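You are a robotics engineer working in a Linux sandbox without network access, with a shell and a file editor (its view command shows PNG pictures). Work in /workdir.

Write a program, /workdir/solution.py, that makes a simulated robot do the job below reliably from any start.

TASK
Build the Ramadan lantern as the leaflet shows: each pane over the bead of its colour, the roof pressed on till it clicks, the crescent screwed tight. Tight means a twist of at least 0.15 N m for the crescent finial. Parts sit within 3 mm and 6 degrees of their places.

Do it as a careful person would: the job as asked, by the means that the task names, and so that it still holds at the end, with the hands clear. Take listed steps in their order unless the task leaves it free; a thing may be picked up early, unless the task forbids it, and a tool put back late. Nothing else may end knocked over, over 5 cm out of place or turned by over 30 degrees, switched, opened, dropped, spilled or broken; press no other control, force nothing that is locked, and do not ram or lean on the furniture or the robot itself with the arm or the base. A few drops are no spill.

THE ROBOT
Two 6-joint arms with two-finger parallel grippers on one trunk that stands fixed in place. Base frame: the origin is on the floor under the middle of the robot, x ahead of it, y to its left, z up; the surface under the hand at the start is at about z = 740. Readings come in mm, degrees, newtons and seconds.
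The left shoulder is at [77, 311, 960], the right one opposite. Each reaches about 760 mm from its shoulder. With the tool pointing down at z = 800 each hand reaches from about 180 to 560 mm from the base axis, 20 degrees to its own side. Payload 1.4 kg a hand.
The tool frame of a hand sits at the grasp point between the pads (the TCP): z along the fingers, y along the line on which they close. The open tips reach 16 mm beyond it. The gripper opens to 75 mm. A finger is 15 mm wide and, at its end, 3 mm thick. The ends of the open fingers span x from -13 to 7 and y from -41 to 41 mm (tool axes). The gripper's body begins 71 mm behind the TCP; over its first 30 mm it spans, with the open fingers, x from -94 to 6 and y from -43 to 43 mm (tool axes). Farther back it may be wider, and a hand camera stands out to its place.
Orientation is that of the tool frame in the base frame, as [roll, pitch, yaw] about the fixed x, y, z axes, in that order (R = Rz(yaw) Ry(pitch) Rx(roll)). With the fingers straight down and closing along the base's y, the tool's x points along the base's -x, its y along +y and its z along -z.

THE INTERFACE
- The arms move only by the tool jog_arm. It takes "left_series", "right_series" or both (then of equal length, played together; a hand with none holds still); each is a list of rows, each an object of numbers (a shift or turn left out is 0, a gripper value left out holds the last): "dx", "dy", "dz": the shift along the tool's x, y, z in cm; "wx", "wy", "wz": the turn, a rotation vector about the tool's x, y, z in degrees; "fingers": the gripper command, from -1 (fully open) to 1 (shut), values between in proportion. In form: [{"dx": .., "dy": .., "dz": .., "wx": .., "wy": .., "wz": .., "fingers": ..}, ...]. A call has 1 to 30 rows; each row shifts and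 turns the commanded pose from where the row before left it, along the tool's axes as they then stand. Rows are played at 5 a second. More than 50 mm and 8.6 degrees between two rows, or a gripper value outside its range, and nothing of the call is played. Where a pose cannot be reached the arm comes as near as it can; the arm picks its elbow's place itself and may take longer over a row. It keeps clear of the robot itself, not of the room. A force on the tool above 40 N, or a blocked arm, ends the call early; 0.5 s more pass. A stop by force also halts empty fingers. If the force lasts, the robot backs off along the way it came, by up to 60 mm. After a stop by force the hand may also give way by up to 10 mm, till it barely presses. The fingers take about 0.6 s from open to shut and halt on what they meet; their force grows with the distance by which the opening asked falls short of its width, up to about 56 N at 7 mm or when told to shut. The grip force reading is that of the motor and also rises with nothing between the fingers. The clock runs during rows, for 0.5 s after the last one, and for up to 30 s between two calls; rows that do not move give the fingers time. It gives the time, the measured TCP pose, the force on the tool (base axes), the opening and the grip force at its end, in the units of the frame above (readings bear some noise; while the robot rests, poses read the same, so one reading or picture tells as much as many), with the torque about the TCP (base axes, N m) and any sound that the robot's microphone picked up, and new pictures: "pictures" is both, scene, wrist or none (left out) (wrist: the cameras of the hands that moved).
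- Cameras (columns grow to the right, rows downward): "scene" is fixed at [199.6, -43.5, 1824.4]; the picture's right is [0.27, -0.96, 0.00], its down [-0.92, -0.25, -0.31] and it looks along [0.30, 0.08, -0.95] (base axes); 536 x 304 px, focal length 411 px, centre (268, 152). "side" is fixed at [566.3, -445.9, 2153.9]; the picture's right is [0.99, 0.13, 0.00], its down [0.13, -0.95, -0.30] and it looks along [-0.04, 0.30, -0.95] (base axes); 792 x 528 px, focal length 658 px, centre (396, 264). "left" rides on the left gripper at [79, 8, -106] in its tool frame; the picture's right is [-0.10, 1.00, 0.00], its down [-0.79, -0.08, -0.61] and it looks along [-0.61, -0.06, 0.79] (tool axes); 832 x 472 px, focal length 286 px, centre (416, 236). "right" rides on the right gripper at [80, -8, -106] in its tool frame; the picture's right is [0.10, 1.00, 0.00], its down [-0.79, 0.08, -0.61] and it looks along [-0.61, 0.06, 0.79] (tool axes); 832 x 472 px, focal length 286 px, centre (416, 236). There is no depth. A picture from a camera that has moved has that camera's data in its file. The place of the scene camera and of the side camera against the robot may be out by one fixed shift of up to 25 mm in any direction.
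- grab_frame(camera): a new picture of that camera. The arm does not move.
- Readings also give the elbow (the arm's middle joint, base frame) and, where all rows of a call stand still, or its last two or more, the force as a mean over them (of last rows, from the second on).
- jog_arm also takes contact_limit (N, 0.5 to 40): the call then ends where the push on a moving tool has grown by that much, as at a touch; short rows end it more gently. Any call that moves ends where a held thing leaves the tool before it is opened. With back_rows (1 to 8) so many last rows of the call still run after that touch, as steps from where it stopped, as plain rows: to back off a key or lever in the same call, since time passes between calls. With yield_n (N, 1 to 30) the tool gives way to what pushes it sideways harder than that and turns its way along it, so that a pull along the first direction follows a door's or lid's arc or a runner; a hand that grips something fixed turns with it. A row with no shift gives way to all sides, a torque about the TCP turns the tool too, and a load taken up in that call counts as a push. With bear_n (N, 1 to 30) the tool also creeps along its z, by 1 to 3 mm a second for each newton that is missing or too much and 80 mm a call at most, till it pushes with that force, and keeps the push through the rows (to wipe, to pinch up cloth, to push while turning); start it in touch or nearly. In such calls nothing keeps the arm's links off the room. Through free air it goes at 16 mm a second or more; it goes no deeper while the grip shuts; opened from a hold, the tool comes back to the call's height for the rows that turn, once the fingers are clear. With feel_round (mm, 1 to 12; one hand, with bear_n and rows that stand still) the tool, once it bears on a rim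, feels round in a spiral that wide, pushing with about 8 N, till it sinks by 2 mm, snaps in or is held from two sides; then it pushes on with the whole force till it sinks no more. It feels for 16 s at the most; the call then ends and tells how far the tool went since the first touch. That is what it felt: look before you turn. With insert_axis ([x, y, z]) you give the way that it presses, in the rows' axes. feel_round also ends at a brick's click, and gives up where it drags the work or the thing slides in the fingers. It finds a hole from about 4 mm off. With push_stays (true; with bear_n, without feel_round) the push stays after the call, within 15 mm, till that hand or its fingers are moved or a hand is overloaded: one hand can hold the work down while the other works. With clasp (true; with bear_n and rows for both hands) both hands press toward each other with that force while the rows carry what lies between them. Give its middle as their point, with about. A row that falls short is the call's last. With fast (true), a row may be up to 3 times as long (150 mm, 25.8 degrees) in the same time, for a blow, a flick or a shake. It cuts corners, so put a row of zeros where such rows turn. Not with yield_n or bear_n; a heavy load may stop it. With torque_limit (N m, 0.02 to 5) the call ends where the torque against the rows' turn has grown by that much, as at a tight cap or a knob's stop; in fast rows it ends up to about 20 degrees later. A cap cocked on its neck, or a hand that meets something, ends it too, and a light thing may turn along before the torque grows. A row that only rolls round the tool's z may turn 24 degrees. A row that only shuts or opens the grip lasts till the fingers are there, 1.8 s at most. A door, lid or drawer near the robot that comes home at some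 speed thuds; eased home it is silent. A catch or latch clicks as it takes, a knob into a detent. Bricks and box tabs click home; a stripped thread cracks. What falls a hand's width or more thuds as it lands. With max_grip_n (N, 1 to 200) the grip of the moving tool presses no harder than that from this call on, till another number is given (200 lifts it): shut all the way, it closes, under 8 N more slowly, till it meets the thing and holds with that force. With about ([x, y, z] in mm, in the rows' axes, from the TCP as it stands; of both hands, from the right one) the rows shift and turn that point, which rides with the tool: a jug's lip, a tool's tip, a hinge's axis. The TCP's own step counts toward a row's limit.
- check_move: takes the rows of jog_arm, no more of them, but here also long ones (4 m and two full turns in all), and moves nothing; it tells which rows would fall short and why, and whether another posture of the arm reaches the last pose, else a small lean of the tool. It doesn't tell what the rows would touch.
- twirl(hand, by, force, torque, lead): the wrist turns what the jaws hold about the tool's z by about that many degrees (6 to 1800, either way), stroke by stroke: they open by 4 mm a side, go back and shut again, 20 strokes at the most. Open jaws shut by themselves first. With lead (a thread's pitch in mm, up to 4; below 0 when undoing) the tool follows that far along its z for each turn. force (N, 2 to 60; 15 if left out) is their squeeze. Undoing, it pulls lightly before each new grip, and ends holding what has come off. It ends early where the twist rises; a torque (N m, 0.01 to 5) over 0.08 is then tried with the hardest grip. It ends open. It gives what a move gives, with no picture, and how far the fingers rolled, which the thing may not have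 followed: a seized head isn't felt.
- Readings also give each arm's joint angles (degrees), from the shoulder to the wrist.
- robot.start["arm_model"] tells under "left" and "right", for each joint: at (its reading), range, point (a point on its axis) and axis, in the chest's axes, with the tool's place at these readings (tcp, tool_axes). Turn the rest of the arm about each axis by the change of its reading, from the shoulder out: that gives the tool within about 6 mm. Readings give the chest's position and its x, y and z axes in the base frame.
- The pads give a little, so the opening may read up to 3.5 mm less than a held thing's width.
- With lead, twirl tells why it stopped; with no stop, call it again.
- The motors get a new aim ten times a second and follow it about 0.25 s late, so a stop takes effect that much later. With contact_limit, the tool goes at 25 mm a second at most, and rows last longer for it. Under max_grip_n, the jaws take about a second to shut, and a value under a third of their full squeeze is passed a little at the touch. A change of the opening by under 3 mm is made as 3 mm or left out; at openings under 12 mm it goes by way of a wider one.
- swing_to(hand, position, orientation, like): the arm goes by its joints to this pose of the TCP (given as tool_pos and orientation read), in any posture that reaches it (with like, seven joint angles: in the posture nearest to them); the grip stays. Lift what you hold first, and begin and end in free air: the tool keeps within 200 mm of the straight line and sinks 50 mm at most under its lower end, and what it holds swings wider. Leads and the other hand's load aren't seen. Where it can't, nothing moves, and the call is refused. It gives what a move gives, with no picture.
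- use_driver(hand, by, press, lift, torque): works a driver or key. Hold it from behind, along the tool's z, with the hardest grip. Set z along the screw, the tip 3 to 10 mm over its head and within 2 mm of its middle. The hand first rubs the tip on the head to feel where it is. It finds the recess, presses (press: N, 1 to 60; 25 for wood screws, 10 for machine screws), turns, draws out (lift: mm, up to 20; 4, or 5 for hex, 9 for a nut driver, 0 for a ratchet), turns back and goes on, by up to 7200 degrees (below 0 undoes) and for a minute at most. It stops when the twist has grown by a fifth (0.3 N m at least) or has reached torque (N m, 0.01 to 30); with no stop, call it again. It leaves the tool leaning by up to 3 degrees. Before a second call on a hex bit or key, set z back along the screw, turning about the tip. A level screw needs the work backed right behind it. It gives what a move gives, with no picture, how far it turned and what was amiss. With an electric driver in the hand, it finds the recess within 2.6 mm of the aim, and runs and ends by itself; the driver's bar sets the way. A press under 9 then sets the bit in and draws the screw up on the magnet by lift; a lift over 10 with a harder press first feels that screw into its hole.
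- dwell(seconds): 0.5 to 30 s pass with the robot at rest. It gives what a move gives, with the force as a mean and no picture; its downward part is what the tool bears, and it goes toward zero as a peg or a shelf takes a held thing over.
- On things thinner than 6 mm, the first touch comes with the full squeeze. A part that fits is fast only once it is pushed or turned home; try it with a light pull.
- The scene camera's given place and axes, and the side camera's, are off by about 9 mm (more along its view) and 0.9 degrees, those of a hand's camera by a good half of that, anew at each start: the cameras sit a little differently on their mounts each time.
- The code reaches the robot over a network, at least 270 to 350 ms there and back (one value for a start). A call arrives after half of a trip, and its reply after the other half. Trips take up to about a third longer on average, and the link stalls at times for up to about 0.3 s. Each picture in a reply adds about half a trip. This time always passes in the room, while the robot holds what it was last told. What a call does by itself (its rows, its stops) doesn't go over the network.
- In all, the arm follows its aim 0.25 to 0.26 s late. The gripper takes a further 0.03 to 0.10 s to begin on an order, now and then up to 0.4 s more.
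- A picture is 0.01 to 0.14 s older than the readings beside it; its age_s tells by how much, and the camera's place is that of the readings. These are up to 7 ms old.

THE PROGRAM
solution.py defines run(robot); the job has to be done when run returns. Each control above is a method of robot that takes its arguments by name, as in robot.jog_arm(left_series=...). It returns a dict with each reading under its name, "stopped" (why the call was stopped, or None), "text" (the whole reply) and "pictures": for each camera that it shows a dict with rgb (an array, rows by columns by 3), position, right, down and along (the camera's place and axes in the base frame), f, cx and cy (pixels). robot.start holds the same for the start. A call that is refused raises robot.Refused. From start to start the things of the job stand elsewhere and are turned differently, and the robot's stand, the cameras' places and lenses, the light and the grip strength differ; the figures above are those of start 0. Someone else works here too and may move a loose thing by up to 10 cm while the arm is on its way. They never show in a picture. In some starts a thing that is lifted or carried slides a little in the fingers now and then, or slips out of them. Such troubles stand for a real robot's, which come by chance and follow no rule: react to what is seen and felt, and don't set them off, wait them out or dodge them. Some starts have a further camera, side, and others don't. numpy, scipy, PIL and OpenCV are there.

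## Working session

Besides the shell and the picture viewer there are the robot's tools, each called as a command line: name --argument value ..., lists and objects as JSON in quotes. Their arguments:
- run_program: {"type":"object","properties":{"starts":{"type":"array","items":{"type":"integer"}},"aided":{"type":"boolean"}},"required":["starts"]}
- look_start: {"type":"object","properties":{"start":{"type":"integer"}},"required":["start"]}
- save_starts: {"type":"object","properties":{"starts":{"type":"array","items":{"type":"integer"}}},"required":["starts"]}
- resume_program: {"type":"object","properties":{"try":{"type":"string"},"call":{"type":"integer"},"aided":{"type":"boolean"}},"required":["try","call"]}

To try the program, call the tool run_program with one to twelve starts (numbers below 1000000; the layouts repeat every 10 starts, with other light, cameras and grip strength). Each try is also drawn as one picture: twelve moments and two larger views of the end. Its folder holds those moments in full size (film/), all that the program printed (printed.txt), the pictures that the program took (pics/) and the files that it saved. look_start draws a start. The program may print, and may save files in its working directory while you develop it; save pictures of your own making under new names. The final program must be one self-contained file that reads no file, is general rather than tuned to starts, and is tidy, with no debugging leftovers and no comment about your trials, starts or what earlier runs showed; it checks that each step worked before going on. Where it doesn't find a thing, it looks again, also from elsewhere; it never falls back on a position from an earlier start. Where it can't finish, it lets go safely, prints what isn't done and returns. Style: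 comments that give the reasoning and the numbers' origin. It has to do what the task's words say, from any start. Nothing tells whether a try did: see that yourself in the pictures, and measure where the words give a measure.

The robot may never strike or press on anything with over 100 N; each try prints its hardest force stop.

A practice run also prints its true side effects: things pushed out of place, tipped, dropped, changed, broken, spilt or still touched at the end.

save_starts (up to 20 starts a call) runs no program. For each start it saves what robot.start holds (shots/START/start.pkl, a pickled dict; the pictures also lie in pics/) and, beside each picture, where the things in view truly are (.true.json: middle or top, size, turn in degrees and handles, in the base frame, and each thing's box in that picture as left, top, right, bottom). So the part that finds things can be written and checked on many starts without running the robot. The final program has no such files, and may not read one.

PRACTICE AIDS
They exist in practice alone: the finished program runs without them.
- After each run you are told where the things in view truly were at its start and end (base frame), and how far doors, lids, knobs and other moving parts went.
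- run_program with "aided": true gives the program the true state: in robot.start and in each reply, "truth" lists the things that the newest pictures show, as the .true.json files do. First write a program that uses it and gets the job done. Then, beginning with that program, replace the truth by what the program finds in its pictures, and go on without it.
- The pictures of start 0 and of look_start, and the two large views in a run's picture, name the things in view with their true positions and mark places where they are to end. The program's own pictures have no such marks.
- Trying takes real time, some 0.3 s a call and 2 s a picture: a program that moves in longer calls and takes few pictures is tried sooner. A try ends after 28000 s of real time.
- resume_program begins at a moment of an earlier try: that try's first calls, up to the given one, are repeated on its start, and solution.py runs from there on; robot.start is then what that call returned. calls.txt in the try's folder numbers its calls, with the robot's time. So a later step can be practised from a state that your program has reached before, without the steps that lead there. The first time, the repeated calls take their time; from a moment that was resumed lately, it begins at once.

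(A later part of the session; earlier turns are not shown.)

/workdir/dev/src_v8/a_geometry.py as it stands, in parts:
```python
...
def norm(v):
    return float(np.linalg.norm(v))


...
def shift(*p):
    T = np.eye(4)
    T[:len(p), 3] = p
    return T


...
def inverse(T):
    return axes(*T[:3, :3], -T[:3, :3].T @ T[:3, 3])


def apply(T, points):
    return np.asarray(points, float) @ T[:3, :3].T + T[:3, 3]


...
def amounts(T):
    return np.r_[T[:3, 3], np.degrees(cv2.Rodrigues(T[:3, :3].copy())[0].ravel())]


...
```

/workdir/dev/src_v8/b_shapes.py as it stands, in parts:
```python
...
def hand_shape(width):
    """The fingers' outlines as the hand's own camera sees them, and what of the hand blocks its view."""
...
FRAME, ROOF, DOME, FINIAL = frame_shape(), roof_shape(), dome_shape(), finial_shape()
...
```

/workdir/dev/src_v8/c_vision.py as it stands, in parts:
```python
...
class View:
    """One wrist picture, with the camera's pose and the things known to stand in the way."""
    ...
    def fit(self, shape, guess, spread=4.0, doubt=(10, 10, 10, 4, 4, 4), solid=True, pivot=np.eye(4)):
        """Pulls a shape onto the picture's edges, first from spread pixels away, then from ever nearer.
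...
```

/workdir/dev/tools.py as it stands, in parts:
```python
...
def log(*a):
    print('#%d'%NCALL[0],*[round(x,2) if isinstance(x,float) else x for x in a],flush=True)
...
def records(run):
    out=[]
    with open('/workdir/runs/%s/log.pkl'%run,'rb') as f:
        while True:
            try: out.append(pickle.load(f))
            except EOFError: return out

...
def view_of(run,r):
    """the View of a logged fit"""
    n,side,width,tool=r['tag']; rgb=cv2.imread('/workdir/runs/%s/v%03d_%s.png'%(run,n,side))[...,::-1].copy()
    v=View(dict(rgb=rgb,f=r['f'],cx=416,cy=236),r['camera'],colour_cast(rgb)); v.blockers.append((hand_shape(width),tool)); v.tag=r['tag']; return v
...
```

```bash
cd /workdir/dev; cat ov.py; sed -n 1,60p lib.py; cat src/c_vision.py
```

```text
# ov.py run scale ncol call[,call..] [name filter]: overlays of the last fit of each (call, shape)
from lib import *
run,sc,nc=sys.argv[1],float(sys.argv[2]),int(sys.argv[3]); calls=[int(c) for c in sys.argv[4].split(',')]; flt=sys.argv[5] if len(sys.argv)>5 else ''
R=records(run); ims=[]
def shape_of(r):
    if r.get('shape'): s=copy.copy(FRAME); s.__dict__=shapes[r['shape']]; return s
    return {s.name:s for s in (FRAME,ROOF,DOME,FINIAL,CANDLE,*PANES.values())}[r['name']]
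shapes={r['key']:r['data'] for r in R if r['kind']=='shape'}
for c in calls:
    F=[r for r in R if r['kind']=='fit' and r['call']==c and r['name']!='hand' and flt in r['name']]; best={}
    for r in F:
        if r['name'] not in best or r['score']>=best[r['name']]['score']-.02: best[r['name']]=r
    if not best: continue
    for r in best.values(): print(c,r['name'],r['caller'],round(r['score'],2),r['count'],show(r['pose']))
    im=overlay(view_of(run,F[-1]),[(shape_of(r),r['pose']) for r in best.values()],sc=sc); cv2.putText(im,str(c),(3,14),0,.5,(255,255,255)); ims.append(im)
sheet(ims,nc,'../pics/m.png')
import glob as _g, os as _o, pickle, time, sys
for _f in sorted(_g.glob('/workdir/dev/src/[a-e]_*.py')): exec(compile(open(_f).read(),_f,'exec'))
np.set_printoptions(precision=2,suppress=True,linewidth=200)
exec(open('/workdir/dev/tools.py').read())


# ---------------------------------------------------------------- vision

# score: the share of the expected edges that are there, 0 to 1; count: how many edge points were in view;
# info: the inverse covariance of the pose, for steps in the thing's own axes.
Fit = namedtuple('Fit', 'pose score count info')
NO_FIT = Fit(None, 0.0, 0, None)
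FAR_EDGE = 690  # beyond this x the arms take nothing, and the leaflet's drawings and the groceries begin


def best_fit(fits):
    return max(fits, key=lambda fit: fit.score, default=NO_FIT)


def colour_cast(rgb):
    """How much too red and too yellow a wrist picture is. The gripper, dark at its foot, serves as a grey card."""
    height, width, _ = rgb.shape
    patch = np.log(cv2.blur(rgb[height * 7 // 10:, width * 3 // 8:width * 5 // 8].astype(np.float32), (5, 5)) + 4)
    r, g, b = np.median(patch[patch.sum(2) <= np.median(patch.sum(2))], axis=0)
    # It reads 0.07 and 0.24 under the room's lamps; brighter things take on four fifths of a change in that.
    return 0.8 * (r - g - 0.07), 0.8 * ((r + g) / 2 - b - 0.24)


class View:
    """One wrist picture, with the camera's pose and the things known to stand in the way."""

    def __init__(self, picture, camera, cast=(0, 0)):
        self.rgb = picture['rgb']
        self.f = picture['f']
        self.centre = np.array([picture['cx'], picture['cy']]) - 0.5
        self.camera = camera
        self.blockers = []  # (shape, pose)
        self.maps = {}
        # Logarithms make an edge as strong in shadow as in light; the offset keeps dark grain down.
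        # Brass on wood differs more in hue than in brightness, so two colour channels join in.
        r, g, b = np.moveaxis(np.log(cv2.GaussianBlur(self.rgb.astype(np.float32), (0, 0), 0.6) + 18), 2, 0)
        self.tones = np.dstack([(r + g + b) / 3, 1.4 * (r - g), 1.2 * ((r + g) / 2 - b)])
        # Ratios of the channels hardly change with the light. The bounds lie midway between the materials;
        # wood, at up to 0.5 in redness and 0.45 of its yellowness, falls between brass and copper.
        # Glass lets its ground shine through: over wood, green turns olive and blue turns mauve.
        r, g, b = np.moveaxis(np.log(cv2.GaussianBlur(self.rgb.astype(np.float32), (0, 0), 1.0) + 4), 2, 0)
        red, yellow = r - g - cast[0], (r + g) / 2 - b - cast[1]
        self.paints = np.array([(red > 0.6) & (red > 0.75 * yellow),
                                (red < np.clip(0.35 * yellow - 0.33, -0.33, -0.08)) & (yellow > -0.3),
                                (yellow < np.clip(red - 0.22, -0.3, 0.1)) & (red < 0.6),
                                (yellow > 0.85) & (red > -0.1) & (red < 0.37 * yellow),
                                (red > 0.57) & (red > 0.42 * yellow) & (red < 0.75 * yellow),
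                                (abs(red - 0.08) < 0.15) & (abs(yellow - 0.25) < 0.35) & (g > 3.7)])

    def pixels(self, local):
        return local[..., :2] / local[..., 2:] * self.f + self.centre

    def shows(self, points):
        """Which base-frame points are in the picture with nothing known in front of them."""
        local = apply(inverse(self.camera), points)
        u = self.pixels(local)
        shown = (local[:, 2] > 15) & (u > 2).all(1) & (u < np.array(self.rgb.shape[1::-1]) - 3).all(1)
        for shape, T in self.blockers:
            back = inverse(T)
            shown[shown] = ~shape.hides(apply(back, self.camera[:3, 3]), apply(back, points[shown]), 1.0)
        return shown

    def edges(self, shape, T, solid=True):
        """The visible edge points of a shape at pose T: own coordinates, pixels, pixel normals and tones."""
        seen = inverse(self.camera) @ T
        eye = inverse(seen)[:3, 3]
        marks = shape.edges(eye)
        marks = marks[self.shows(apply(T, marks[:, 0]))]
        if solid:
            marks = marks[~shape.hides(eye, marks[:, 0], -0.25)]
        return (marks[:, 0], *self.project(seen, marks), marks[:, 2])

    def project(self, seen, marks):
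        u = self.pixels(apply(seen, marks[:, 0]))
        run = self.pixels(apply(seen, marks[:, 0] + 0.1 * marks[:, 1])) - u
        return u, np.c_[-run[:, 1], run[:, 0]] / (np.linalg.norm(run, axis=1)[:, None] + 1e-9)

    def colours(self, shape, T):
        """For each spot of a shape that is in view: whether the picture has its colour there."""
        spots = shape.spots[self.shows(apply(T, shape.spots[:, :3]))]
        seen = inverse(self.camera) @ T
        spots = spots[~shape.hides(inverse(seen)[:3, 3], spots[:, :3], -0.25)]
        column, row = np.rint(self.pixels(apply(seen, spots[:, :3]))).astype(int).T
        return self.paints[spots[:, 3].astype(int), row, column]

    def share(self, shape, T):
        matches = self.colours(shape, T)
        return matches.sum() / max(len(matches), 4)

    def blank(self, shape, T):
        """Takes the colours of a known thing out of the picture, so that none of it passes for another thing."""
        local = apply(inverse(self.camera) @ T, shape.points())
        outline = self.pixels(local[local[:, 2] > 30]).astype(np.int32)
        if len(outline):
            covered = cv2.fillConvexPoly(np.zeros(self.rgb.shape[:2], np.uint8), cv2.convexHull(outline), 1)
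            self.paints[:, cv2.dilate(covered, np.ones((5, 5))) > 0] = False
        self.blockers.append((shape, T))

    def clutter(self, spot, radius):
        """The share of a round patch that is hidden or differs in hue from the table, which fills most of a wider one."""
        radii = np.r_[np.linspace(8, radius, 6), np.linspace(100, 260, 6)]
        points = np.array([apply(shift(*spot) @ rz(a), [r, 0, 0]) for r in radii for a in range(0, 360, 15)])
        shown = self.shows(points)
        inner = shown[:len(points) // 2]
        if inner.mean() < 0.5:
            return 1.0
        column, row = np.rint(self.pixels(apply(inverse(self.camera), points[shown]))).astype(int).T
        hues = self.tones[row, column, 1:]
        strange = np.linalg.norm(hues - np.median(hues, axis=0), axis=1) > 0.3
        return float(strange[:inner.sum()].mean() + 0.1 * (1 - inner.mean()))

    def peaks(self, u, normals, tones, reach):
        """The four strongest edges along each normal: offsets in pixels and strengths from 0 to 1."""
        offsets = np.arange(-reach - 1, reach + 1.01, 0.5)
        across = u[:, None] + offsets[:, None] * normals[:, None]
        profile = 0
        for along in (-1.5, 0, 1.5):
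            at = (across + along * normals[:, None, ::-1] * [1, -1]).astype(np.float32)
            profile = profile + cv2.remap(self.tones, at, None, cv2.INTER_CUBIC, borderMode=cv2.BORDER_REPLICATE) / 3
        change = profile[:, 2:] - profile[:, :-2]
        slope = np.where(tones.any(1)[:, None], np.einsum('nkj,nj->nk', change, tones), np.linalg.norm(change, axis=2))
        before, here, after = slope[:, :-2], slope[:, 1:-1], slope[:, 2:]
        tops = np.where((here > before) & (here >= after) & (here > 0), here, 0)
        best = np.argsort(-tops, 1)[:, :4]
        tops, before, here, after = (np.take_along_axis(v, best, 1) for v in (tops, before, here, after))
        between = 0.25 * (before - after) / np.minimum(before - 2 * here + after, -1e-6)
        return offsets[2:-2][best] + between, tops ** 2 / (tops ** 2 + 0.07 ** 2)  # grain stays under 0.07

    def fit(self, shape, guess, spread=4.0, doubt=(10, 10, 10, 4, 4, 4), solid=True, pivot=np.eye(4)):
        """Pulls a shape onto the picture's edges, first from spread pixels away, then from ever nearer.

        doubt is how far the guess may be out, as a step in the axes of a pivot that is fixed to the thing.
        """
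        scaled = np.array([amounts(inverse(pivot) @ step(x / 10) @ pivot) * 10 / doubt for x in np.eye(6)])
        T, prior = guess, scaled @ scaled.T
        for sigma in np.geomspace(spread, 0.9, 2 + int(2.2 * math.log(spread))):
            points, u, normals, tones = self.edges(shape, T, solid)
            if len(points) < 12:
                return NO_FIT
            offsets, strengths = self.peaks(u, normals, tones, max(3, round(2.5 * sigma)))
            for _ in range(4):
                seen = inverse(self.camera) @ T
                local = apply(seen, points)
                gaps = offsets - ((self.pixels(local) - u) * normals).sum(1)[:, None]
                pull = strengths * np.exp(-0.5 * (gaps / sigma) ** 2)
                total = pull.sum(1)
                error, weight = (pull * gaps).sum(1) / (total + 1e-9), total / (total + 0.2)
                rate = np.c_[normals, -(normals * local[:, :2]).sum(1) / local[:, 2]]
                rate = rate * (self.f / local[:, 2:]) @ seen[:3, :3]
                # Neighbouring points err together, so each counts for a quarter.
                jacobian = np.c_[rate, np.radians(np.cross(points, rate))] / (2 * sigma)
                info = jacobian.T @ (jacobian * weight[:, None])
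                drive = jacobian.T @ (weight * error) / (2 * sigma) - prior @ amounts(inverse(guess) @ T)
                T = T @ step(np.linalg.solve(info + prior, drive))
        return Fit(T, float(np.minimum(pull.max(1) / 0.8, 1).mean()), len(points), info)

    def refit(self, shape, guess, doubt, good, tries):
        """Fits from the guess and, unless that is good, from poses scattered within the doubt about its middle."""
        best, dice = self.fit(shape, guess, 4, doubt), np.random.default_rng(0)
        for _ in range(tries):
            if best.score > good:
                break
            start = guess @ about(shape.middle, step(dice.normal(0, 0.6, 6) * doubt))
            best = best_fit([best, self.fit(shape, start, 8, doubt)])
        return best

    def edge_map(self, tone):
        """For 16 directions and at half size: how much more a pixel lies near such an edge than its surroundings."""
        if tone not in self.maps:
            smooth = cv2.GaussianBlur(self.tones, (0, 0), 0.8)
            gx, gy = (cv2.Sobel(smooth, cv2.CV_32F, *order) / 8 for order in ((1, 0), (0, 1)))
            maps = []
            for a in np.arange(16) * math.pi / 8:
                across, along = gx * math.cos(a) + gy * math.sin(a), gy * math.cos(a) - gx * math.sin(a)
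                if any(tone):
                    slope = across @ np.float32(tone) - abs(along @ np.float32(tone))
                else:
                    slope = np.linalg.norm(across, axis=2) - np.linalg.norm(along, axis=2)
                slope = np.maximum(slope, 0) ** 2
                near = cv2.dilate(slope / (slope + 0.05 ** 2), np.ones((3, 3)))[::2, ::2]
                near = cv2.GaussianBlur(near, (0, 0), 0.8) - 0.8 * cv2.blur(near, (15, 15))
                maps.append(np.pad(near[1:-1, 1:-1], 1))
            self.maps[tone] = np.array(maps)
        return self.maps[tone]

    def search(self, shape, stances, around, radius, keep=8):
        """Likely poses of a shape: each stance (a pose with its middle over the origin) is slid over the table.

        Its outline is worked out once for each 60 mm square that has its colour, then only shifted in the picture.
        """
        back, found = inverse(self.camera), []
        slides = np.mgrid[-30:30:2.5, -30:30:2.5].reshape(2, -1).T
        squares = 60.0 * np.arange(-round(radius / 60), round(radius / 60) + 1)
        paint = np.pad(self.paints[int(shape.spots[0, 3]), 2:-2, 2:-2], 2)[::2, ::2]

        def gather(maps, layers, u, moves):
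            at = np.rint(u / 2).astype(np.int32)
            column, row = (np.clip(at[:, k, None] + moves[:, k], 0, maps.shape[-1 - k] - 1) for k in (0, 1))
            return maps.ravel()[(layers * maps.shape[-2] + row) * maps.shape[-1] + column].sum(0)

        for x, y in ((around[0] + x, around[1] + y) for x in squares for y in squares if math.hypot(x, y) < radius + 42):
            middle = apply(shift(x, y) @ stances[0], shape.middle)
            local = apply(back, middle + np.c_[slides, np.zeros(len(slides))])
            if local[:, 2].min() < 40:
                continue
            moves = np.rint((self.pixels(local) - self.pixels(apply(back, middle))) / 2).astype(np.int32)
            free = None
            for stance in stances:
                seen = back @ shift(x, y) @ stance
                eye, spots = inverse(seen)[:3, 3], shape.spots[shape.spots[:, 3] == shape.spots[0, 3], :3]
                spots = spots[~shape.hides(eye, spots, -0.25)]
                painted = gather(paint, 0, self.pixels(apply(seen, spots)), moves) / max(len(spots), 4)
                if painted.max() < 0.35:
                    continue
                if free is None:
                    free = self.shows(apply(self.camera, local)) & (apply(self.camera, local)[:, 0] < FAR_EDGE)
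                if not free.any():
                    break
                marks = shape.edges(eye)
                marks = marks[::1 + len(marks) // 200]
                marks = marks[~shape.hides(eye, marks[:, 0], -0.25)]
                u, normals = self.project(seen, marks)
                bins = np.rint(np.arctan2(normals[:, 1], normals[:, 0]) * 8 / math.pi).astype(np.int32)[:, None] % 16
                total = 0
                for tone in set(map(tuple, marks[:, 2])):
                    some = (marks[:, 2] == tone).all(1)
                    total = total + gather(self.edge_map(tone), bins[some], u[some], moves)
                total = free * (total / max(len(marks), 30) + 0.1) * np.minimum(painted, 0.7)
                found.append((total.max(), shift(*slides[total.argmax()] + (x, y)) @ stance))
        return [T for _, T in sorted(found, key=lambda entry: -entry[0])[:keep]]
```

```bash
cd /workdir/dev; python ov.py 038_start3015 1.6 1 92 ; ls ../runs/038_start3015/pics | head -8; cat tools.py | head -80
```

```text
92 candle fit 0.68 81 [322.7 20.2 780.4 | yaw -37.1 tilt 0.6]
92 frame refit 0.62 370 [322.7 20.8 741.8 | yaw -22.2 tilt 0.4]
000_left.json
000_left.png
000_right.json
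000_right.png
000_scene.json
000_scene.png
000_side.json
000_side.png

def overlay(view,things,box=None,sc=3,solid=True):
    E=[view.edges(s,T,solid=solid)[1:3] for s,T in things]; U=np.concatenate([e[0] for e in E])
    if box is None: box=(*np.maximum(U.min(0)-15,0).astype(int),*(U.max(0)+15).astype(int)) if len(U) else (0,0,832,472)
    img=cv2.resize((255*(view.rgb[box[1]:box[3],box[0]:box[2]]/255.)**.7).astype(np.uint8),None,fx=sc,fy=sc,interpolation=cv2.INTER_CUBIC)
    for (u,n),col in zip(E,[(0,255,255),(255,0,255),(255,255,255),(0,255,0)]*9):
        for a,b in zip(u,n):
            q=(a-box[:2]+.5)*sc-.5; t=np.array([b[1],-b[0]])*1.5
            cv2.line(img,tuple(((q-t)*16).astype(int)),tuple(((q+t)*16).astype(int)),col,1,cv2.LINE_AA,4)
    return img
def sheet(ims,nc,out):
    w=max(i.shape[1] for i in ims); h=max(i.shape[0] for i in ims); W=np.zeros((h*((len(ims)+nc-1)//nc),w*nc,3),np.uint8)
    for k,i in enumerate(ims): W[(k//nc)*h:(k//nc)*h+i.shape[0],(k%nc)*w:(k%nc)*w+i.shape[1]]=i
    cv2.imwrite(out,W[...,::-1])
class FakeRobot:
    def __init__(s,rep): s.start=rep
def arm_of(rep,side=None):
    if isinstance(rep,str): rep=pickle.load(open(rep,'rb'))
    return Arm(FakeRobot(rep),side or list(rep['pictures'])[0])
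def truth(rep,name): return [t for t in rep.get('truth',[]) if name in t['name']]
def tpose(t): return shift(*t['centre'])@rz(t['yaw'])@rx(t['tilt'])@shift(0,0,-t['size'][2]/2)
def show(T): return '[%.1f %.1f %.1f | yaw %.1f tilt %.1f]'%(*T[:3,3],heading(T[:,0]),angle(T[:3,2],UP))
# ---- run-time logging
KNOWN=set(); NCALL=[0]
def log(*a):
    print('#%d'%NCALL[0],*[round(x,2) if isinstance(x,float) else x for x in a],flush=True)
def note(kind,**k):
    with open('log.pkl','ab') as f: pickle.dump(dict(kind=kind,call=NCALL[0],**k),f)
class Logged:
    def __init__(s,robot): s.r=robot; s.start=robot.start; s.Refused=robot.Refused; s.truth={}; s.keep(robot.start)
    def keep(s,rep):
        if rep.get('truth'): s.truth=rep['truth']
    def __getattr__(s,name):
        def call(**k):
            rep=getattr(s.r,name)(**k); NCALL[0]+=1; s.keep(rep)
            note('call',name=name,args=k,rep={a:b for a,b in rep.items() if a!='pictures'})
            if rep.get('stopped'): log('STOP',rep['stopped'])
            extra=[l for l in rep['text'].split('\n') if not l.startswith(('time','left_','right_','chest','truth')) and l.strip() and 'picture' not in l and 'joints allow' not in l and l!='taken' and 'head pan' not in l and 'stops so far' not in l]
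            if extra and not rep.get('stopped'): log('TEXT',' / '.join(extra)[:300])
            return rep
        return call
def instrument():
    fit0=View.fit; play0=Arm.play; view0=Arm.view
    def view(s):
        v=view0(s); v.tag=(NCALL[0],s.side,s.width,s.tool); cv2.imwrite('v%03d_%s.png'%v.tag[:2],v.rgb[...,::-1],[16,1]); return v
    def fit(s,shape,guess,*a,**k):
        f=fit0(s,shape,guess,*a,**k)
        key=(shape.name,len(shape.marks),len(shape.solids),float(shape.limbs.sum()))
        if key not in KNOWN: KNOWN.add(key); note('shape',key=key,data=shape.__dict__)
        if f.pose is not None: note('fit',shape=key,name=shape.name,tag=getattr(s,'tag',None),camera=s.camera,f=s.f,guess=guess,pose=f.pose,score=f.score,count=f.count,info=f.info,caller=sys._getframe(1).f_code.co_name)
        return f
    def play(s,commands,*a,**k):
        r=play0(s,commands,*a,**k); note('play',side=s.side,command=s.command,q=s.q,lag=s.lag,errors=s.errors); return r
    View.fit=fit; Arm.play=play; Arm.view=view
def save_state(job,name,**more):
    st=dict(call=NCALL[0],job={k:v for k,v in job.__dict__.items() if k not in('left','right','lantern','robot','arm','spilt','neighbours')},side=job.arm.side,lantern=job.lantern.__dict__,more=more,
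            arms={a.side:{k:v for k,v in a.__dict__.items() if k not in('robot','reply','part','job')} for a in (job.left,job.right)})
    pickle.dump(st,open('state_%s.pkl'%name,'wb')); log('STATE',name)
def load_state(job,path):
    st=pickle.load(open(path,'rb')); job.__dict__.update(st['job']); job.lantern=copy.copy(FRAME); job.lantern.__dict__=st['lantern']; NCALL[0]=st['call']; job.arm=getattr(job,st['side'])
    for a in (job.left,job.right): a.__dict__.update(st['arms'][a.side])
    return st['more']
def records(run):
    out=[]
    with open('/workdir/runs/%s/log.pkl'%run,'rb') as f:
        while True:
            try: out.append(pickle.load(f))
            except EOFError: return out

def tfit(job,arm,R,name,shape,pick=None,T=None):
    """look at a thing known from the truth and fit it"""
    if T is None:
        ts=[t for t in R.start['truth']+list(R.truth) if name in t['name'] and 'board' not in t['name']]
        t=pick(ts) if pick else ts[-1]; T=tpose(t)
    c=apply(T,shape.middle)
    P=[outlook(c,d,heading(c-arm.base),e) for d in (250,300,350) for e in (55,45)]
    job.travel(arm,[p for p in P if arm.room(p)>10 and p[2,3]>920][0],job.safe,width=10,pictures='wrist')
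    v=arm.view(); C=v.search(shape,[shift(0,0,T[2,3])@shift(*-T[:3,3])@T],T[:2,3],0,keep=1)
    f=v.fit(shape,C[0],5); log(name,f.score,f.count,show(f.pose),show(T)); return f.pose
def first(run,name): 
```

View /workdir/pics/m.png

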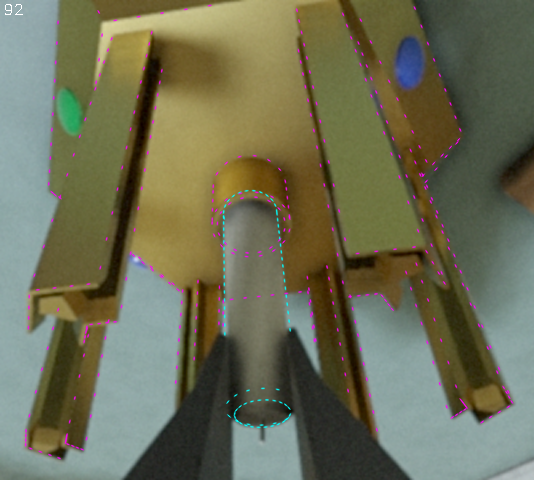

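View /workdir/runs/038_start3015/v092_left.png

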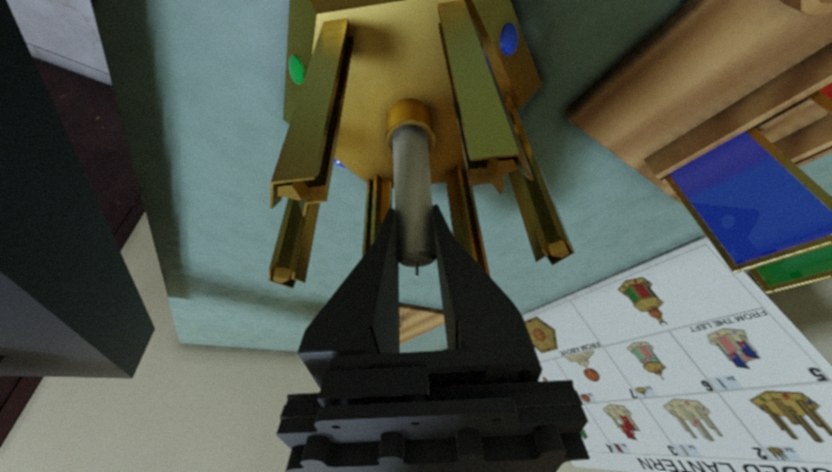

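```bash
cd /workdir/dev; cat > n1.py <<'E'
from lib import *
import glob
def sharp(v):
    g=np.log(v.rgb.astype(np.float32).mean(2)+18); 
    def G(s):
        b=cv2.GaussianBlur(g,(0,0),s); return np.hypot(cv2.Sobel(b,cv2.CV_32F,1,0),cv2.Sobel(b,cv2.CV_32F,0,1))/8
    a,b=G(.5),G(2.); m=(b>np.percentile(b,97))&(a>=cv2.dilate(a,np.ones((3,3)))*.9)
    r=np.median(a[m]/b[m]); return math.sqrt(max(0,(4-.25*r*r)/(r*r-1))), float(np.median(abs(g-cv2.GaussianBlur(g,(0,0),1.5))))
for d in sorted(glob.glob('../runs/03[3568]_*')):
    run=d.split('/')[-1]
    if not os.path.exists(d+'/log.pkl'): continue
    R=[r for r in records(run) if r['kind']=='fit' and r['name']=='frame' and r['call']<32 and r['score']>.55 and r['caller']=='refit']
    out=[]
    for side in ('left','right'):
        F={r['call']:r for r in R if r['tag'][1]==side and r['count']>400}; F=list(F.values())[:4]
        if not F: continue
        V=[view_of(run,r) for r in F]; s=np.median([sharp(v) for v in V],0)
        out.append('%s score %.2f blur %.2f grain %.3f f %.0f lum %.0f'%(side,np.median([r['score'] for r in F]),s[0],s[1],V[0].f,np.median(V[0].rgb)))
    print(run,' | '.join(out),flush=True)
E
grep -n "def view_of" -A8 tools.py; python n1.py
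```

```text
84:def view_of(run,r):
85-    """the View of a logged fit"""
86-    n,side,width,tool=r['tag']; rgb=cv2.imread('/workdir/runs/%s/v%03d_%s.png'%(run,n,side))[...,::-1].copy()
87-    v=View(dict(rgb=rgb,f=r['f'],cx=416,cy=236),r['camera'],colour_cast(rgb)); v.blockers.append((hand_shape(width),tool)); v.tag=r['tag']; return v
88-def watch_paths():
89-    j0=Job.__init__; f0=Arm.follow
90-    def init(job,robot): j0(job,robot); job.left.job=job.right.job=job
91-    def follow(arm,path,*a,**k):
92-        job=arm.__dict__.get('job')Traceback (most recent call last):
  File "/workdir/dev/n1.py", line 11, in <module>
    if not os.path.exists(d+'/log.pkl'): continue
           ^^
NameError: name 'os' is not defined. Did you forget to import 'os'?
```

```bash
cd /workdir/dev; sed -i 's/^import glob$/import glob,os/' n1.py; python n1.py; ls ../runs | cut -c1-3 | uniq -c | tail -12 | tr '\n' ' '
```

```text
033_start134 left score 0.84 blur 0.75 grain 0.008 f 286 lum 93 | right score 0.74 blur 0.93 grain 0.006 f 286 lum 112
033_start141 left score 0.79 blur 0.82 grain 0.010 f 286 lum 96 | right score 0.91 blur 0.60 grain 0.007 f 286 lum 94
033_start142 left score 0.77 blur 0.90 grain 0.007 f 286 lum 99 | right score 0.90 blur 0.56 grain 0.009 f 286 lum 86
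033_start145 left score 0.87 blur 0.70 grain 0.005 f 286 lum 95 | right score 0.89 blur 0.59 grain 0.007 f 286 lum 103
033_start146 left score 0.80 blur 0.81 grain 0.008 f 286 lum 106 | right score 0.68 blur 1.07 grain 0.012 f 286 lum 88
033_start149 left score 0.88 blur 0.68 grain 0.006 f 286 lum 96 | right score 0.78 blur 0.81 grain 0.006 f 286 lum 107
035_start153 left score 0.93 blur 0.46 grain 0.013 f 286 lum 113 | right score 0.84 blur 0.74 grain 0.007 f 286 lum 98
035_start3000 left score 0.84 blur 0.69 grain 0.015 f 286 lum 103 | right score 0.74 blur 0.96 grain 0.007 f 286 lum 127
035_start3001 right score 0.83 blur 0.75 grain 0.014 f 286 lum 95
035_start3002 left score 0.87 blur 0.73 grain 0.012 f 286 lum 105 | right score 0.90 blur 0.55 grain 0.008 f 286 lum 113
035_start3003 left score 0.74 blur 0.95 grain 0.008 f 286 lum 103 | right score 0.82 blur 0.74 grain 0.006 f 286 lum 91
035_start3004 left score 0.94 blur 0.46 grain 0.009 f 286 lum 93 | right score 0.89 blur 0.65 grain 0.006 f 286 lum 95
035_start3007 left score 0.81 blur 0.81 grain 0.012 f 286 lum 84 | right score 0.84 blur 0.71 grain 0.007 f 286 lum 96
035_start4005 right score 0.84 blur 0.69 grain 0.010 f 286 lum 111
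035_start4006 left score 0.89 blur 0.64 grain 0.006 f 286 lum 94 | right score 0.81 blur 0.74 grain 0.016 f 286 lum 98
035_start4007 left score 0.89 blur 0.64 grain 0.011 f 286 lum 77 | right score 0.82 blur 0.75 grain 0.010 f 286 lum 96
035_start4008 left score 0.88 blur 0.54 grain 0.018 f 286 lum 84 | right score 0.69 blur 1.02 grain 0.007 f 286 lum 101
035_start4009 left score 0.87 blur 0.71 grain 0.015 f 286 lum 95 | right score 0.81 blur 0.77 grain 0.008 f 286 lum 102
036_start153 left score 0.93 blur 0.46 grain 0.013 f 286 lum 113 | right score 0.84 blur 0.75 grain 0.007 f 286 lum 98
036_start3000 left score 0.83 blur 0.69 grain 0.015 f 286 lum 103 | right score 0.73 blur 0.96 grain 0.007 f 286 lum 127
036_start3001 left score 0.94 blur 0.48 grain 0.010 f 286 lum 100 | right score 0.85 blur 0.75 grain 0.015 f 286 lum 104
036_start3002 left score 0.86 blur 0.73 grain 0.012 f 286 lum 106 | right score 0.90 blur 0.55 grain 0.008 f 286 lum 113
036_start3003 left score 0.74 blur 0.95 grain 0.008 f 286 lum 102 | right score 0.83 blur 0.74 grain 0.006 f 286 lum 92
036_start3004 left score 0.93 blur 0.47 grain 0.009 f 286 lum 89 | right score 0.89 blur 0.66 grain 0.007 f 286 lum 99
036_start3007 left score 0.82 blur 0.82 grain 0.012 f 286 lum 86 | right score 0.84 blur 0.71 grain 0.007 f 286 lum 96
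036_start4005 left score 0.91 blur 0.63 grain 0.013 f 286 lum 79 | right score 0.84 blur 0.69 grain 0.010 f 286 lum 111
036_start4006 left score 0.90 blur 0.64 grain 0.006 f 286 lum 94 | right score 0.81 blur 0.74 grain 0.016 f 286 lum 99
036_start4008 left score 0.91 blur 0.54 grain 0.018 f 286 lum 85 | right score 0.68 blur 1.01 grain 0.007 f 286 lum 101
038_start160 left score 0.84 blur 0.72 grain 0.006 f 286 lum 105 | right score 0.89 blur 0.61 grain 0.008 f 286 lum 107
038_start162 left score 0.75 blur 0.98 grain 0.006 f 286 lum 115 | right score 0.79 blur 0.75 grain 0.016 f 286 lum 102
038_start167 left score 0.93 blur 0.50 grain 0.015 f 286 lum 72 | right score 0.87 blur 0.67 grain 0.006 f 286 lum 118
038_start2003 left score 0.76 blur 0.93 grain 0.011 f 286 lum 109 | right score 0.69 blur 1.05 grain 0.011 f 286 lum 111
038_start2006 left score 0.71 blur 1.04 grain 0.009 f 286 lum 80 | right score 0.85 blur 0.69 grain 0.009 f 286 lum 92
038_start3010 left score 0.70 blur 1.00 grain 0.017 f 286 lum 97 | right score 0.85 blur 0.72 grain 0.008 f 286 lum 94
038_start3011 left score 0.82 blur 0.73 grain 0.007 f 286 lum 101 | right score 0.84 blur 0.74 grain 0.014 f 286 lum 105
038_start3012 left score 0.92 blur 0.61 grain 0.013 f 286 lum 113 | right score 0.90 blur 0.59 grain 0.006 f 286 lum 110
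038_start3015 left score 0.65 blur 1.15 grain 0.011 f 286 lum 99 | right score 0.78 blur 0.79 grain 0.006 f 286 lum 100
      2 024       1 025       1 026       6 027       8 028      12 032       6 033       2 034      12 035      10 036       1 037       9 038 
```

```bash
cd /workdir/dev; cat > n2.py <<'E'
from lib import *
import glob,os
def shape_of(r,shapes):
    s=copy.copy(FRAME); s.__dict__=shapes[r['shape']]; return s
def cases(run,side,most=6):
    R=records(run); shapes={r['key']:r['data'] for r in R if r['kind']=='shape'}; F=[r for r in R if r['kind']=='fit' and r['tag'] and r['tag'][1]==side and r['name']!='hand']
    best={}
    for r in F:
        k=(r['call'],r['name'],r['caller'])
        if k not in best or r['score']>=best[k]['score']: best[k]=r
    out=[]; n={}
    for (call,name,caller),r in best.items():
        if r['score']<.5 or r['count']<30: continue
        kind=(name.split()[-1],caller); n[kind]=n.get(kind,0)+1
        if n[kind]>most: continue
        bl=[(shape_of(o,shapes),o['pose']) for (c,nm,cl),o in best.items() if c==call and ((caller=='inspect' and nm=='frame') or (caller=='follow_lantern' and cl=='fit'))][:1]
        if caller=='inspect' and bl: bl=[(FRAME,bl[0][1])]
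        out.append((run,kind,r,shape_of(r,shapes),bl))
    return out
def refit(rgb,c):
    run,kind,r,shape,bl=c; n,side,width,tool=r['tag']
    v=View(dict(rgb=rgb,f=r['f'],cx=416,cy=236),r['camera'],(0,0)); v.blockers=[(hand_shape(width),tool)]+bl; T=r['pose']
    if kind[1]=='inspect': return v.fit(shape,T,3,(1,1,4,1,1,4))
    if kind[1]=='fit': return v.fit(shape,T,4,(2,1.5,2,2,5,3),pivot=inverse(T)@tool)
    if kind[1]=='follow_lantern': return v.fit(shape,T,4,(3.5,3.5,2.5,.8,.8,1.5),pivot=shift(0,0,126))
    return v.fit(shape,T,4,(8,8,8,4,4,4))
def load(c):
    n,side,_,_=c[2]['tag']; return cv2.imread('/workdir/runs/%s/v%03d_%s.png'%(c[0],n,side))[...,::-1].copy()
if __name__=='__main__':
    C=[]
    for run,side in (('036_start153','left'),('038_start167','left'),('036_start3004','left'),('033_start142','right'),('033_start141','right'),('033_start145','right')): C+=cases(run,side,5)
    pickle.dump(C,open('/tmp/cases.pkl','wb')); print(len(C)); import collections; print(collections.Counter(c[1] for c in C))
E
python n2.py
cat > n3.py <<'E'
from n2 import *
C=pickle.load(open('/tmp/cases.pkl','rb')); rng=np.random.default_rng(0)
def soft(rgb,b=1.08): return np.clip(cv2.GaussianBlur(rgb.astype(np.float32),(0,0),b)+rng.normal(0,1.6,rgb.shape),0,255).round()
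def unsharp(x,k,s): return np.clip(x+k*(x-cv2.GaussianBlur(x,(0,0),s)),0,255)
V={'soft':lambda x:x,'u1/1.2':lambda x:unsharp(x,1,1.2),'u2/1':lambda x:unsharp(x,2,1.),'u3.5/.8':lambda x:unsharp(x,3.5,.8)}
res={}
for c in C:
    rgb=load(c); a=refit(rgb,c); x=soft(rgb).astype(np.float32)
    if a.pose is None: continue
    for k,f in V.items():
        b=refit(f(x),c); d=inverse(c[2]['camera'])[:3,:3]@((apply(b.pose,c[3].middle)-apply(a.pose,c[3].middle))); e=amounts(inverse(a.pose)@b.pose)
        res.setdefault(c[1],{}).setdefault(k,[]).append((a.score,b.score,d[2],norm(e[:2]),e[2],norm(e[3:5])))
for kind in sorted(res):
    print('%-8s %-14s n%2d %.2f'%(*kind,len(res[kind]['soft']),np.mean(res[kind]['soft'],0)[0]),' | '.join('%.2f d%5.2f xy%4.2f z%5.2f t%3.1f'%tuple(np.mean(res[kind][k],0)[1:]) for k in V))
E
time python n3.py
```

```text
231
Counter({('frame', 'refit'): 30, ('frame', 'follow_lantern'): 30, ('pane', '<genexpr>'): 15, ('pane', 'fit'): 15, ('roof', 'fit'): 15, ('finial', 'fit'): 15, ('candle', '<genexpr>'): 14, ('pane', 'inspect'): 13, ('dome', '<genexpr>'): 13, ('finial', '<genexpr>'): 13, ('candle', 'fit'): 12, ('roof', '<genexpr>'): 12, ('finial', 'inspect'): 11, ('dome', 'fit'): 11, ('candle', 'inspect'): 3, ('frame', 'find_lantern'): 3, ('roof', 'inspect'): 3, ('dome', 'inspect'): 3})
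candle   <genexpr>      n14 0.79 0.72 d-2.31 xy1.88 z 1.43 t0.6 | 0.75 d-2.18 xy1.65 z 1.52 t0.8 | 0.77 d-2.34 xy1.49 z 1.91 t0.8 | 0.79 d-2.34 xy1.37 z 2.02 t0.9
candle   fit            n12 0.84 0.76 d-0.07 xy0.52 z-0.13 t0.4 | 0.78 d-0.73 xy2.02 z-0.07 t1.4 | 0.80 d-0.89 xy2.53 z-0.09 t1.7 | 0.81 d-0.88 xy2.71 z-0.17 t1.9
candle   inspect        n 3 0.84 0.71 d-0.37 xy0.11 z 0.42 t0.1 | 0.75 d-0.37 xy0.11 z 0.41 t0.1 | 0.77 d-0.35 xy0.11 z 0.39 t0.1 | 0.79 d-0.35 xy0.12 z 0.38 t0.1
dome     <genexpr>      n13 0.94 0.86 d 1.28 xy0.91 z-0.92 t0.6 | 0.89 d 1.25 xy1.03 z-0.88 t0.7 | 0.89 d 1.18 xy1.00 z-0.86 t0.7 | 0.90 d 1.32 xy1.19 z-0.98 t0.9
dome     fit            n11 0.91 0.82 d 0.81 xy0.81 z-0.19 t0.6 | 0.86 d 1.04 xy0.89 z-0.13 t0.9 | 0.88 d 1.07 xy0.89 z-0.14 t1.0 | 0.90 d 1.07 xy0.86 z-0.13 t1.1
dome     inspect        n 3 0.92 0.82 d 1.08 xy0.86 z-0.86 t0.3 | 0.86 d 0.76 xy0.65 z-0.54 t0.2 | 0.87 d 0.69 xy0.57 z-0.50 t0.2 | 0.88 d 0.57 xy0.49 z-0.41 t0.2
finial   <genexpr>      n13 0.93 0.85 d 0.54 xy0.92 z 0.61 t0.4 | 0.88 d 0.31 xy0.75 z 0.39 t0.4 | 0.90 d 0.22 xy0.85 z 0.28 t0.6 | 0.91 d 0.08 xy0.86 z 0.22 t0.6
finial   fit            n15 0.88 0.79 d 1.01 xy0.76 z 0.41 t0.5 | 0.81 d 0.92 xy0.71 z 0.38 t0.8 | 0.83 d 1.02 xy0.72 z 0.40 t0.9 | 0.84 d 0.97 xy0.63 z 0.38 t1.1
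finial   inspect        n11 0.90 0.74 d 0.52 xy0.35 z-0.58 t0.3 | 0.78 d 0.43 xy0.30 z-0.56 t0.3 | 0.80 d 0.35 xy0.26 z-0.57 t0.2 | 0.81 d 0.25 xy0.23 z-0.54 t0.2
frame    find_lantern   n 3 0.88 0.72 d 2.41 xy1.72 z-1.86 t0.3 | 0.78 d 2.86 xy2.13 z-2.09 t0.3 | 0.80 d 2.99 xy2.30 z-2.19 t0.3 | 0.82 d 3.03 xy2.39 z-2.23 t0.3
frame    follow_lantern n30 0.93 0.78 d 0.20 xy0.23 z-0.24 t0.1 | 0.83 d 0.22 xy0.24 z-0.26 t0.1 | 0.85 d 0.24 xy0.27 z-0.29 t0.1 | 0.87 d 0.28 xy0.31 z-0.33 t0.1
frame    refit          n30 0.91 0.74 d 0.71 xy0.39 z-0.74 t0.2 | 0.80 d 0.79 xy0.46 z-0.82 t0.2 | 0.83 d 0.87 xy0.54 z-0.88 t0.2 | 0.85 d 1.03 xy0.66 z-1.03 t0.2
pane     <genexpr>      n15 0.95 0.92 d 1.09 xy0.88 z-0.81 t0.4 | 0.93 d 1.11 xy0.75 z-0.83 t0.3 | 0.94 d 1.03 xy0.72 z-0.78 t0.3 | 0.94 d 1.02 xy0.71 z-0.75 t0.3
pane     fit            n15 0.94 0.86 d 0.63 xy1.17 z-0.15 t0.7 | 0.89 d 0.60 xy1.08 z-0.16 t0.7 | 0.90 d 0.53 xy1.04 z-0.12 t0.7 | 0.90 d 0.48 xy1.02 z-0.08 t0.7
pane     inspect        n13 0.90 0.84 d-0.34 xy0.12 z 0.46 t0.3 | 0.86 d-0.30 xy0.10 z 0.43 t0.2 | 0.86 d-0.21 xy0.09 z 0.33 t0.2 | 0.86 d-0.22 xy0.06 z 0.33 t0.1
roof     <genexpr>      n12 0.95 0.84 d 0.09 xy0.18 z-0.03 t0.2 | 0.90 d 0.09 xy0.18 z-0.03 t0.2 | 0.92 d 0.08 xy0.18 z-0.02 t0.2 | 0.94 d 0.08 xy0.18 z-0.01 t0.2
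roof     fit            n15 0.93 0.87 d 0.03 xy0.09 z-0.04 t0.1 | 0.91 d 0.04 xy0.08 z-0.05 t0.1 | 0.92 d 0.05 xy0.09 z-0.05 t0.1 | 0.93 d 0.05 xy0.10 z-0.04 t0.1
roof     inspect        n 3 0.92 0.80 d 0.61 xy0.40 z-0.41 t0.2 | 0.86 d 0.46 xy0.37 z-0.31 t0.2 | 0.87 d 0.39 xy0.33 z-0.27 t0.2 | 0.89 d 0.31 xy0.32 z-0.23 t0.1
real	0m56.474s
user	0m53.002s
sys	0m3.258s
```

```bash
cd /workdir/dev; python ov.py 038_start2006 3 2 97,99; for d in ../runs/03[3568]_* ../runs/02[78]*; do [ -f $d/out.txt ] && awk '/===== candle/{f=1} /===== red/{f=0} f&&/inspect/{gsub(/[][(),]|array/," ");printf "%s/%s ",$3,$8} f&&/ down /{printf "down=%s ",$3} f&&/sunk/{printf "s%s ",$3} END{print ""}' $d/out.txt | sed "s|^|${d##*/} |"; done
```

```text
97 frame find_lantern 0.71 586 [296.8 24.2 741.1 | yaw 42.7 tilt 0.4]
97 candle inspect 0.69 76 [296.7 24.8 769.0 | yaw -32.2 tilt 1.1]
99 frame find_lantern 0.71 488 [296.6 24.2 739.0 | yaw 42.6 tilt 0.5]
99 candle inspect 0.6 78 [296.8 24.7 767.8 | yaw -32.4 tilt 0.7]
033_start134 s10.53 s11.03 s0.33 down=2.7 0.79/2.38 
033_start141 s10.98 s-0.81 down=2.9 0.77/2.36 
033_start142 s-2.09 s-0.69 down=0.8 0.7/2.92 
033_start145 s-1.65 down=1.25 0.82/2.4 
033_start146 s-1.7 down=0.97 0.75/3.04 
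033_start149 s11.08 s-0.94 down=2.09 0.8/2.15 
035_start153 
035_start3000 
035_start3001 
035_start3002 
035_start3003 
035_start3004 
035_start3007 
035_start4005 
035_start4006 
035_start4007 
035_start4008 
035_start4009 
036_start153 s0.42 down=1.5 0.85/1.93 
036_start3000 s-1.35 down=1.1 0.81/1.95 
036_start3001 s-0.36 down=1.63 0.84/2.06 
036_start3002 s-0.47 down=1.62 0.75/2.51 
036_start3003 s0.02 down=1.36 0.72/3.12 
036_start3004 s-1.03 down=1.47 0.84/1.86 
036_start3007 s10.45 s10.49 s10.26 s-0.8 down=2.13 0.72/2.95 
036_start4005 s0.07 down=5.13 0.82/1.93 
036_start4006 s-0.46 down=-0.09 0.82/2.1 
036_start4008 s-0.97 down=1.43 0.84/1.66 
038_start160 s0.74 down=1.44 0.8/2.44 
038_start162 s11.7 s-0.21 down=3.12 0.71/2.55 
038_start167 s-0.91 down=1.78 0.83/1.83 
038_start2003 s10.31 s10.35 s10.4 s10.36 s-0.51 down=1.06 0.75/3.21 
038_start2006 s10.73 s10.46 s10.29 s-0.38 down=0.77 0.69/4. 0.67/4.76 0.6/4.76 0.76/4.6 
038_start3010 s8.67 s0.77 down=0.99 0.72/2.78 
038_start3011 s-0.82 down=1.87 0.77/2.25 
038_start3012 s0.28 down=1.46 0.82/1.95 
038_start3015 s4.6 s5.19 s4.87 s0.97 down=13.38 s13.05 s0.78 down=13.09 s2.64 down=13.73 s2.72 down=13.3 s13.35 s14.49 s14.04 s1.89 down=14.34 s2.35 down=14.04 s13.61 s1.83 down=12.86 s2.69 down=12.82 s14.63 s2.6 down=12.64 s1.06 down=13.77 
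027_start120 s-1.69 down=2.22 0.91/1.28 
027_start121 s-0.5 down=2.05 0.94/1.75 
027_start122 s-0.17 down=2.81 0.88/1.49 
027_start123 s0.48 down=2.68 0.81/2.39 
027_start125 s-0.64 down=2.71 0.94/1.44 
027_start127 s-0.36 down=1.78 0.97/-1.06 
028_start130 
028_start131 
028_start133 
028_start134 
028_start136 
028_start137 
028_start138 s0.69 down=1.61 0.9/0.4 
028_start139 
```

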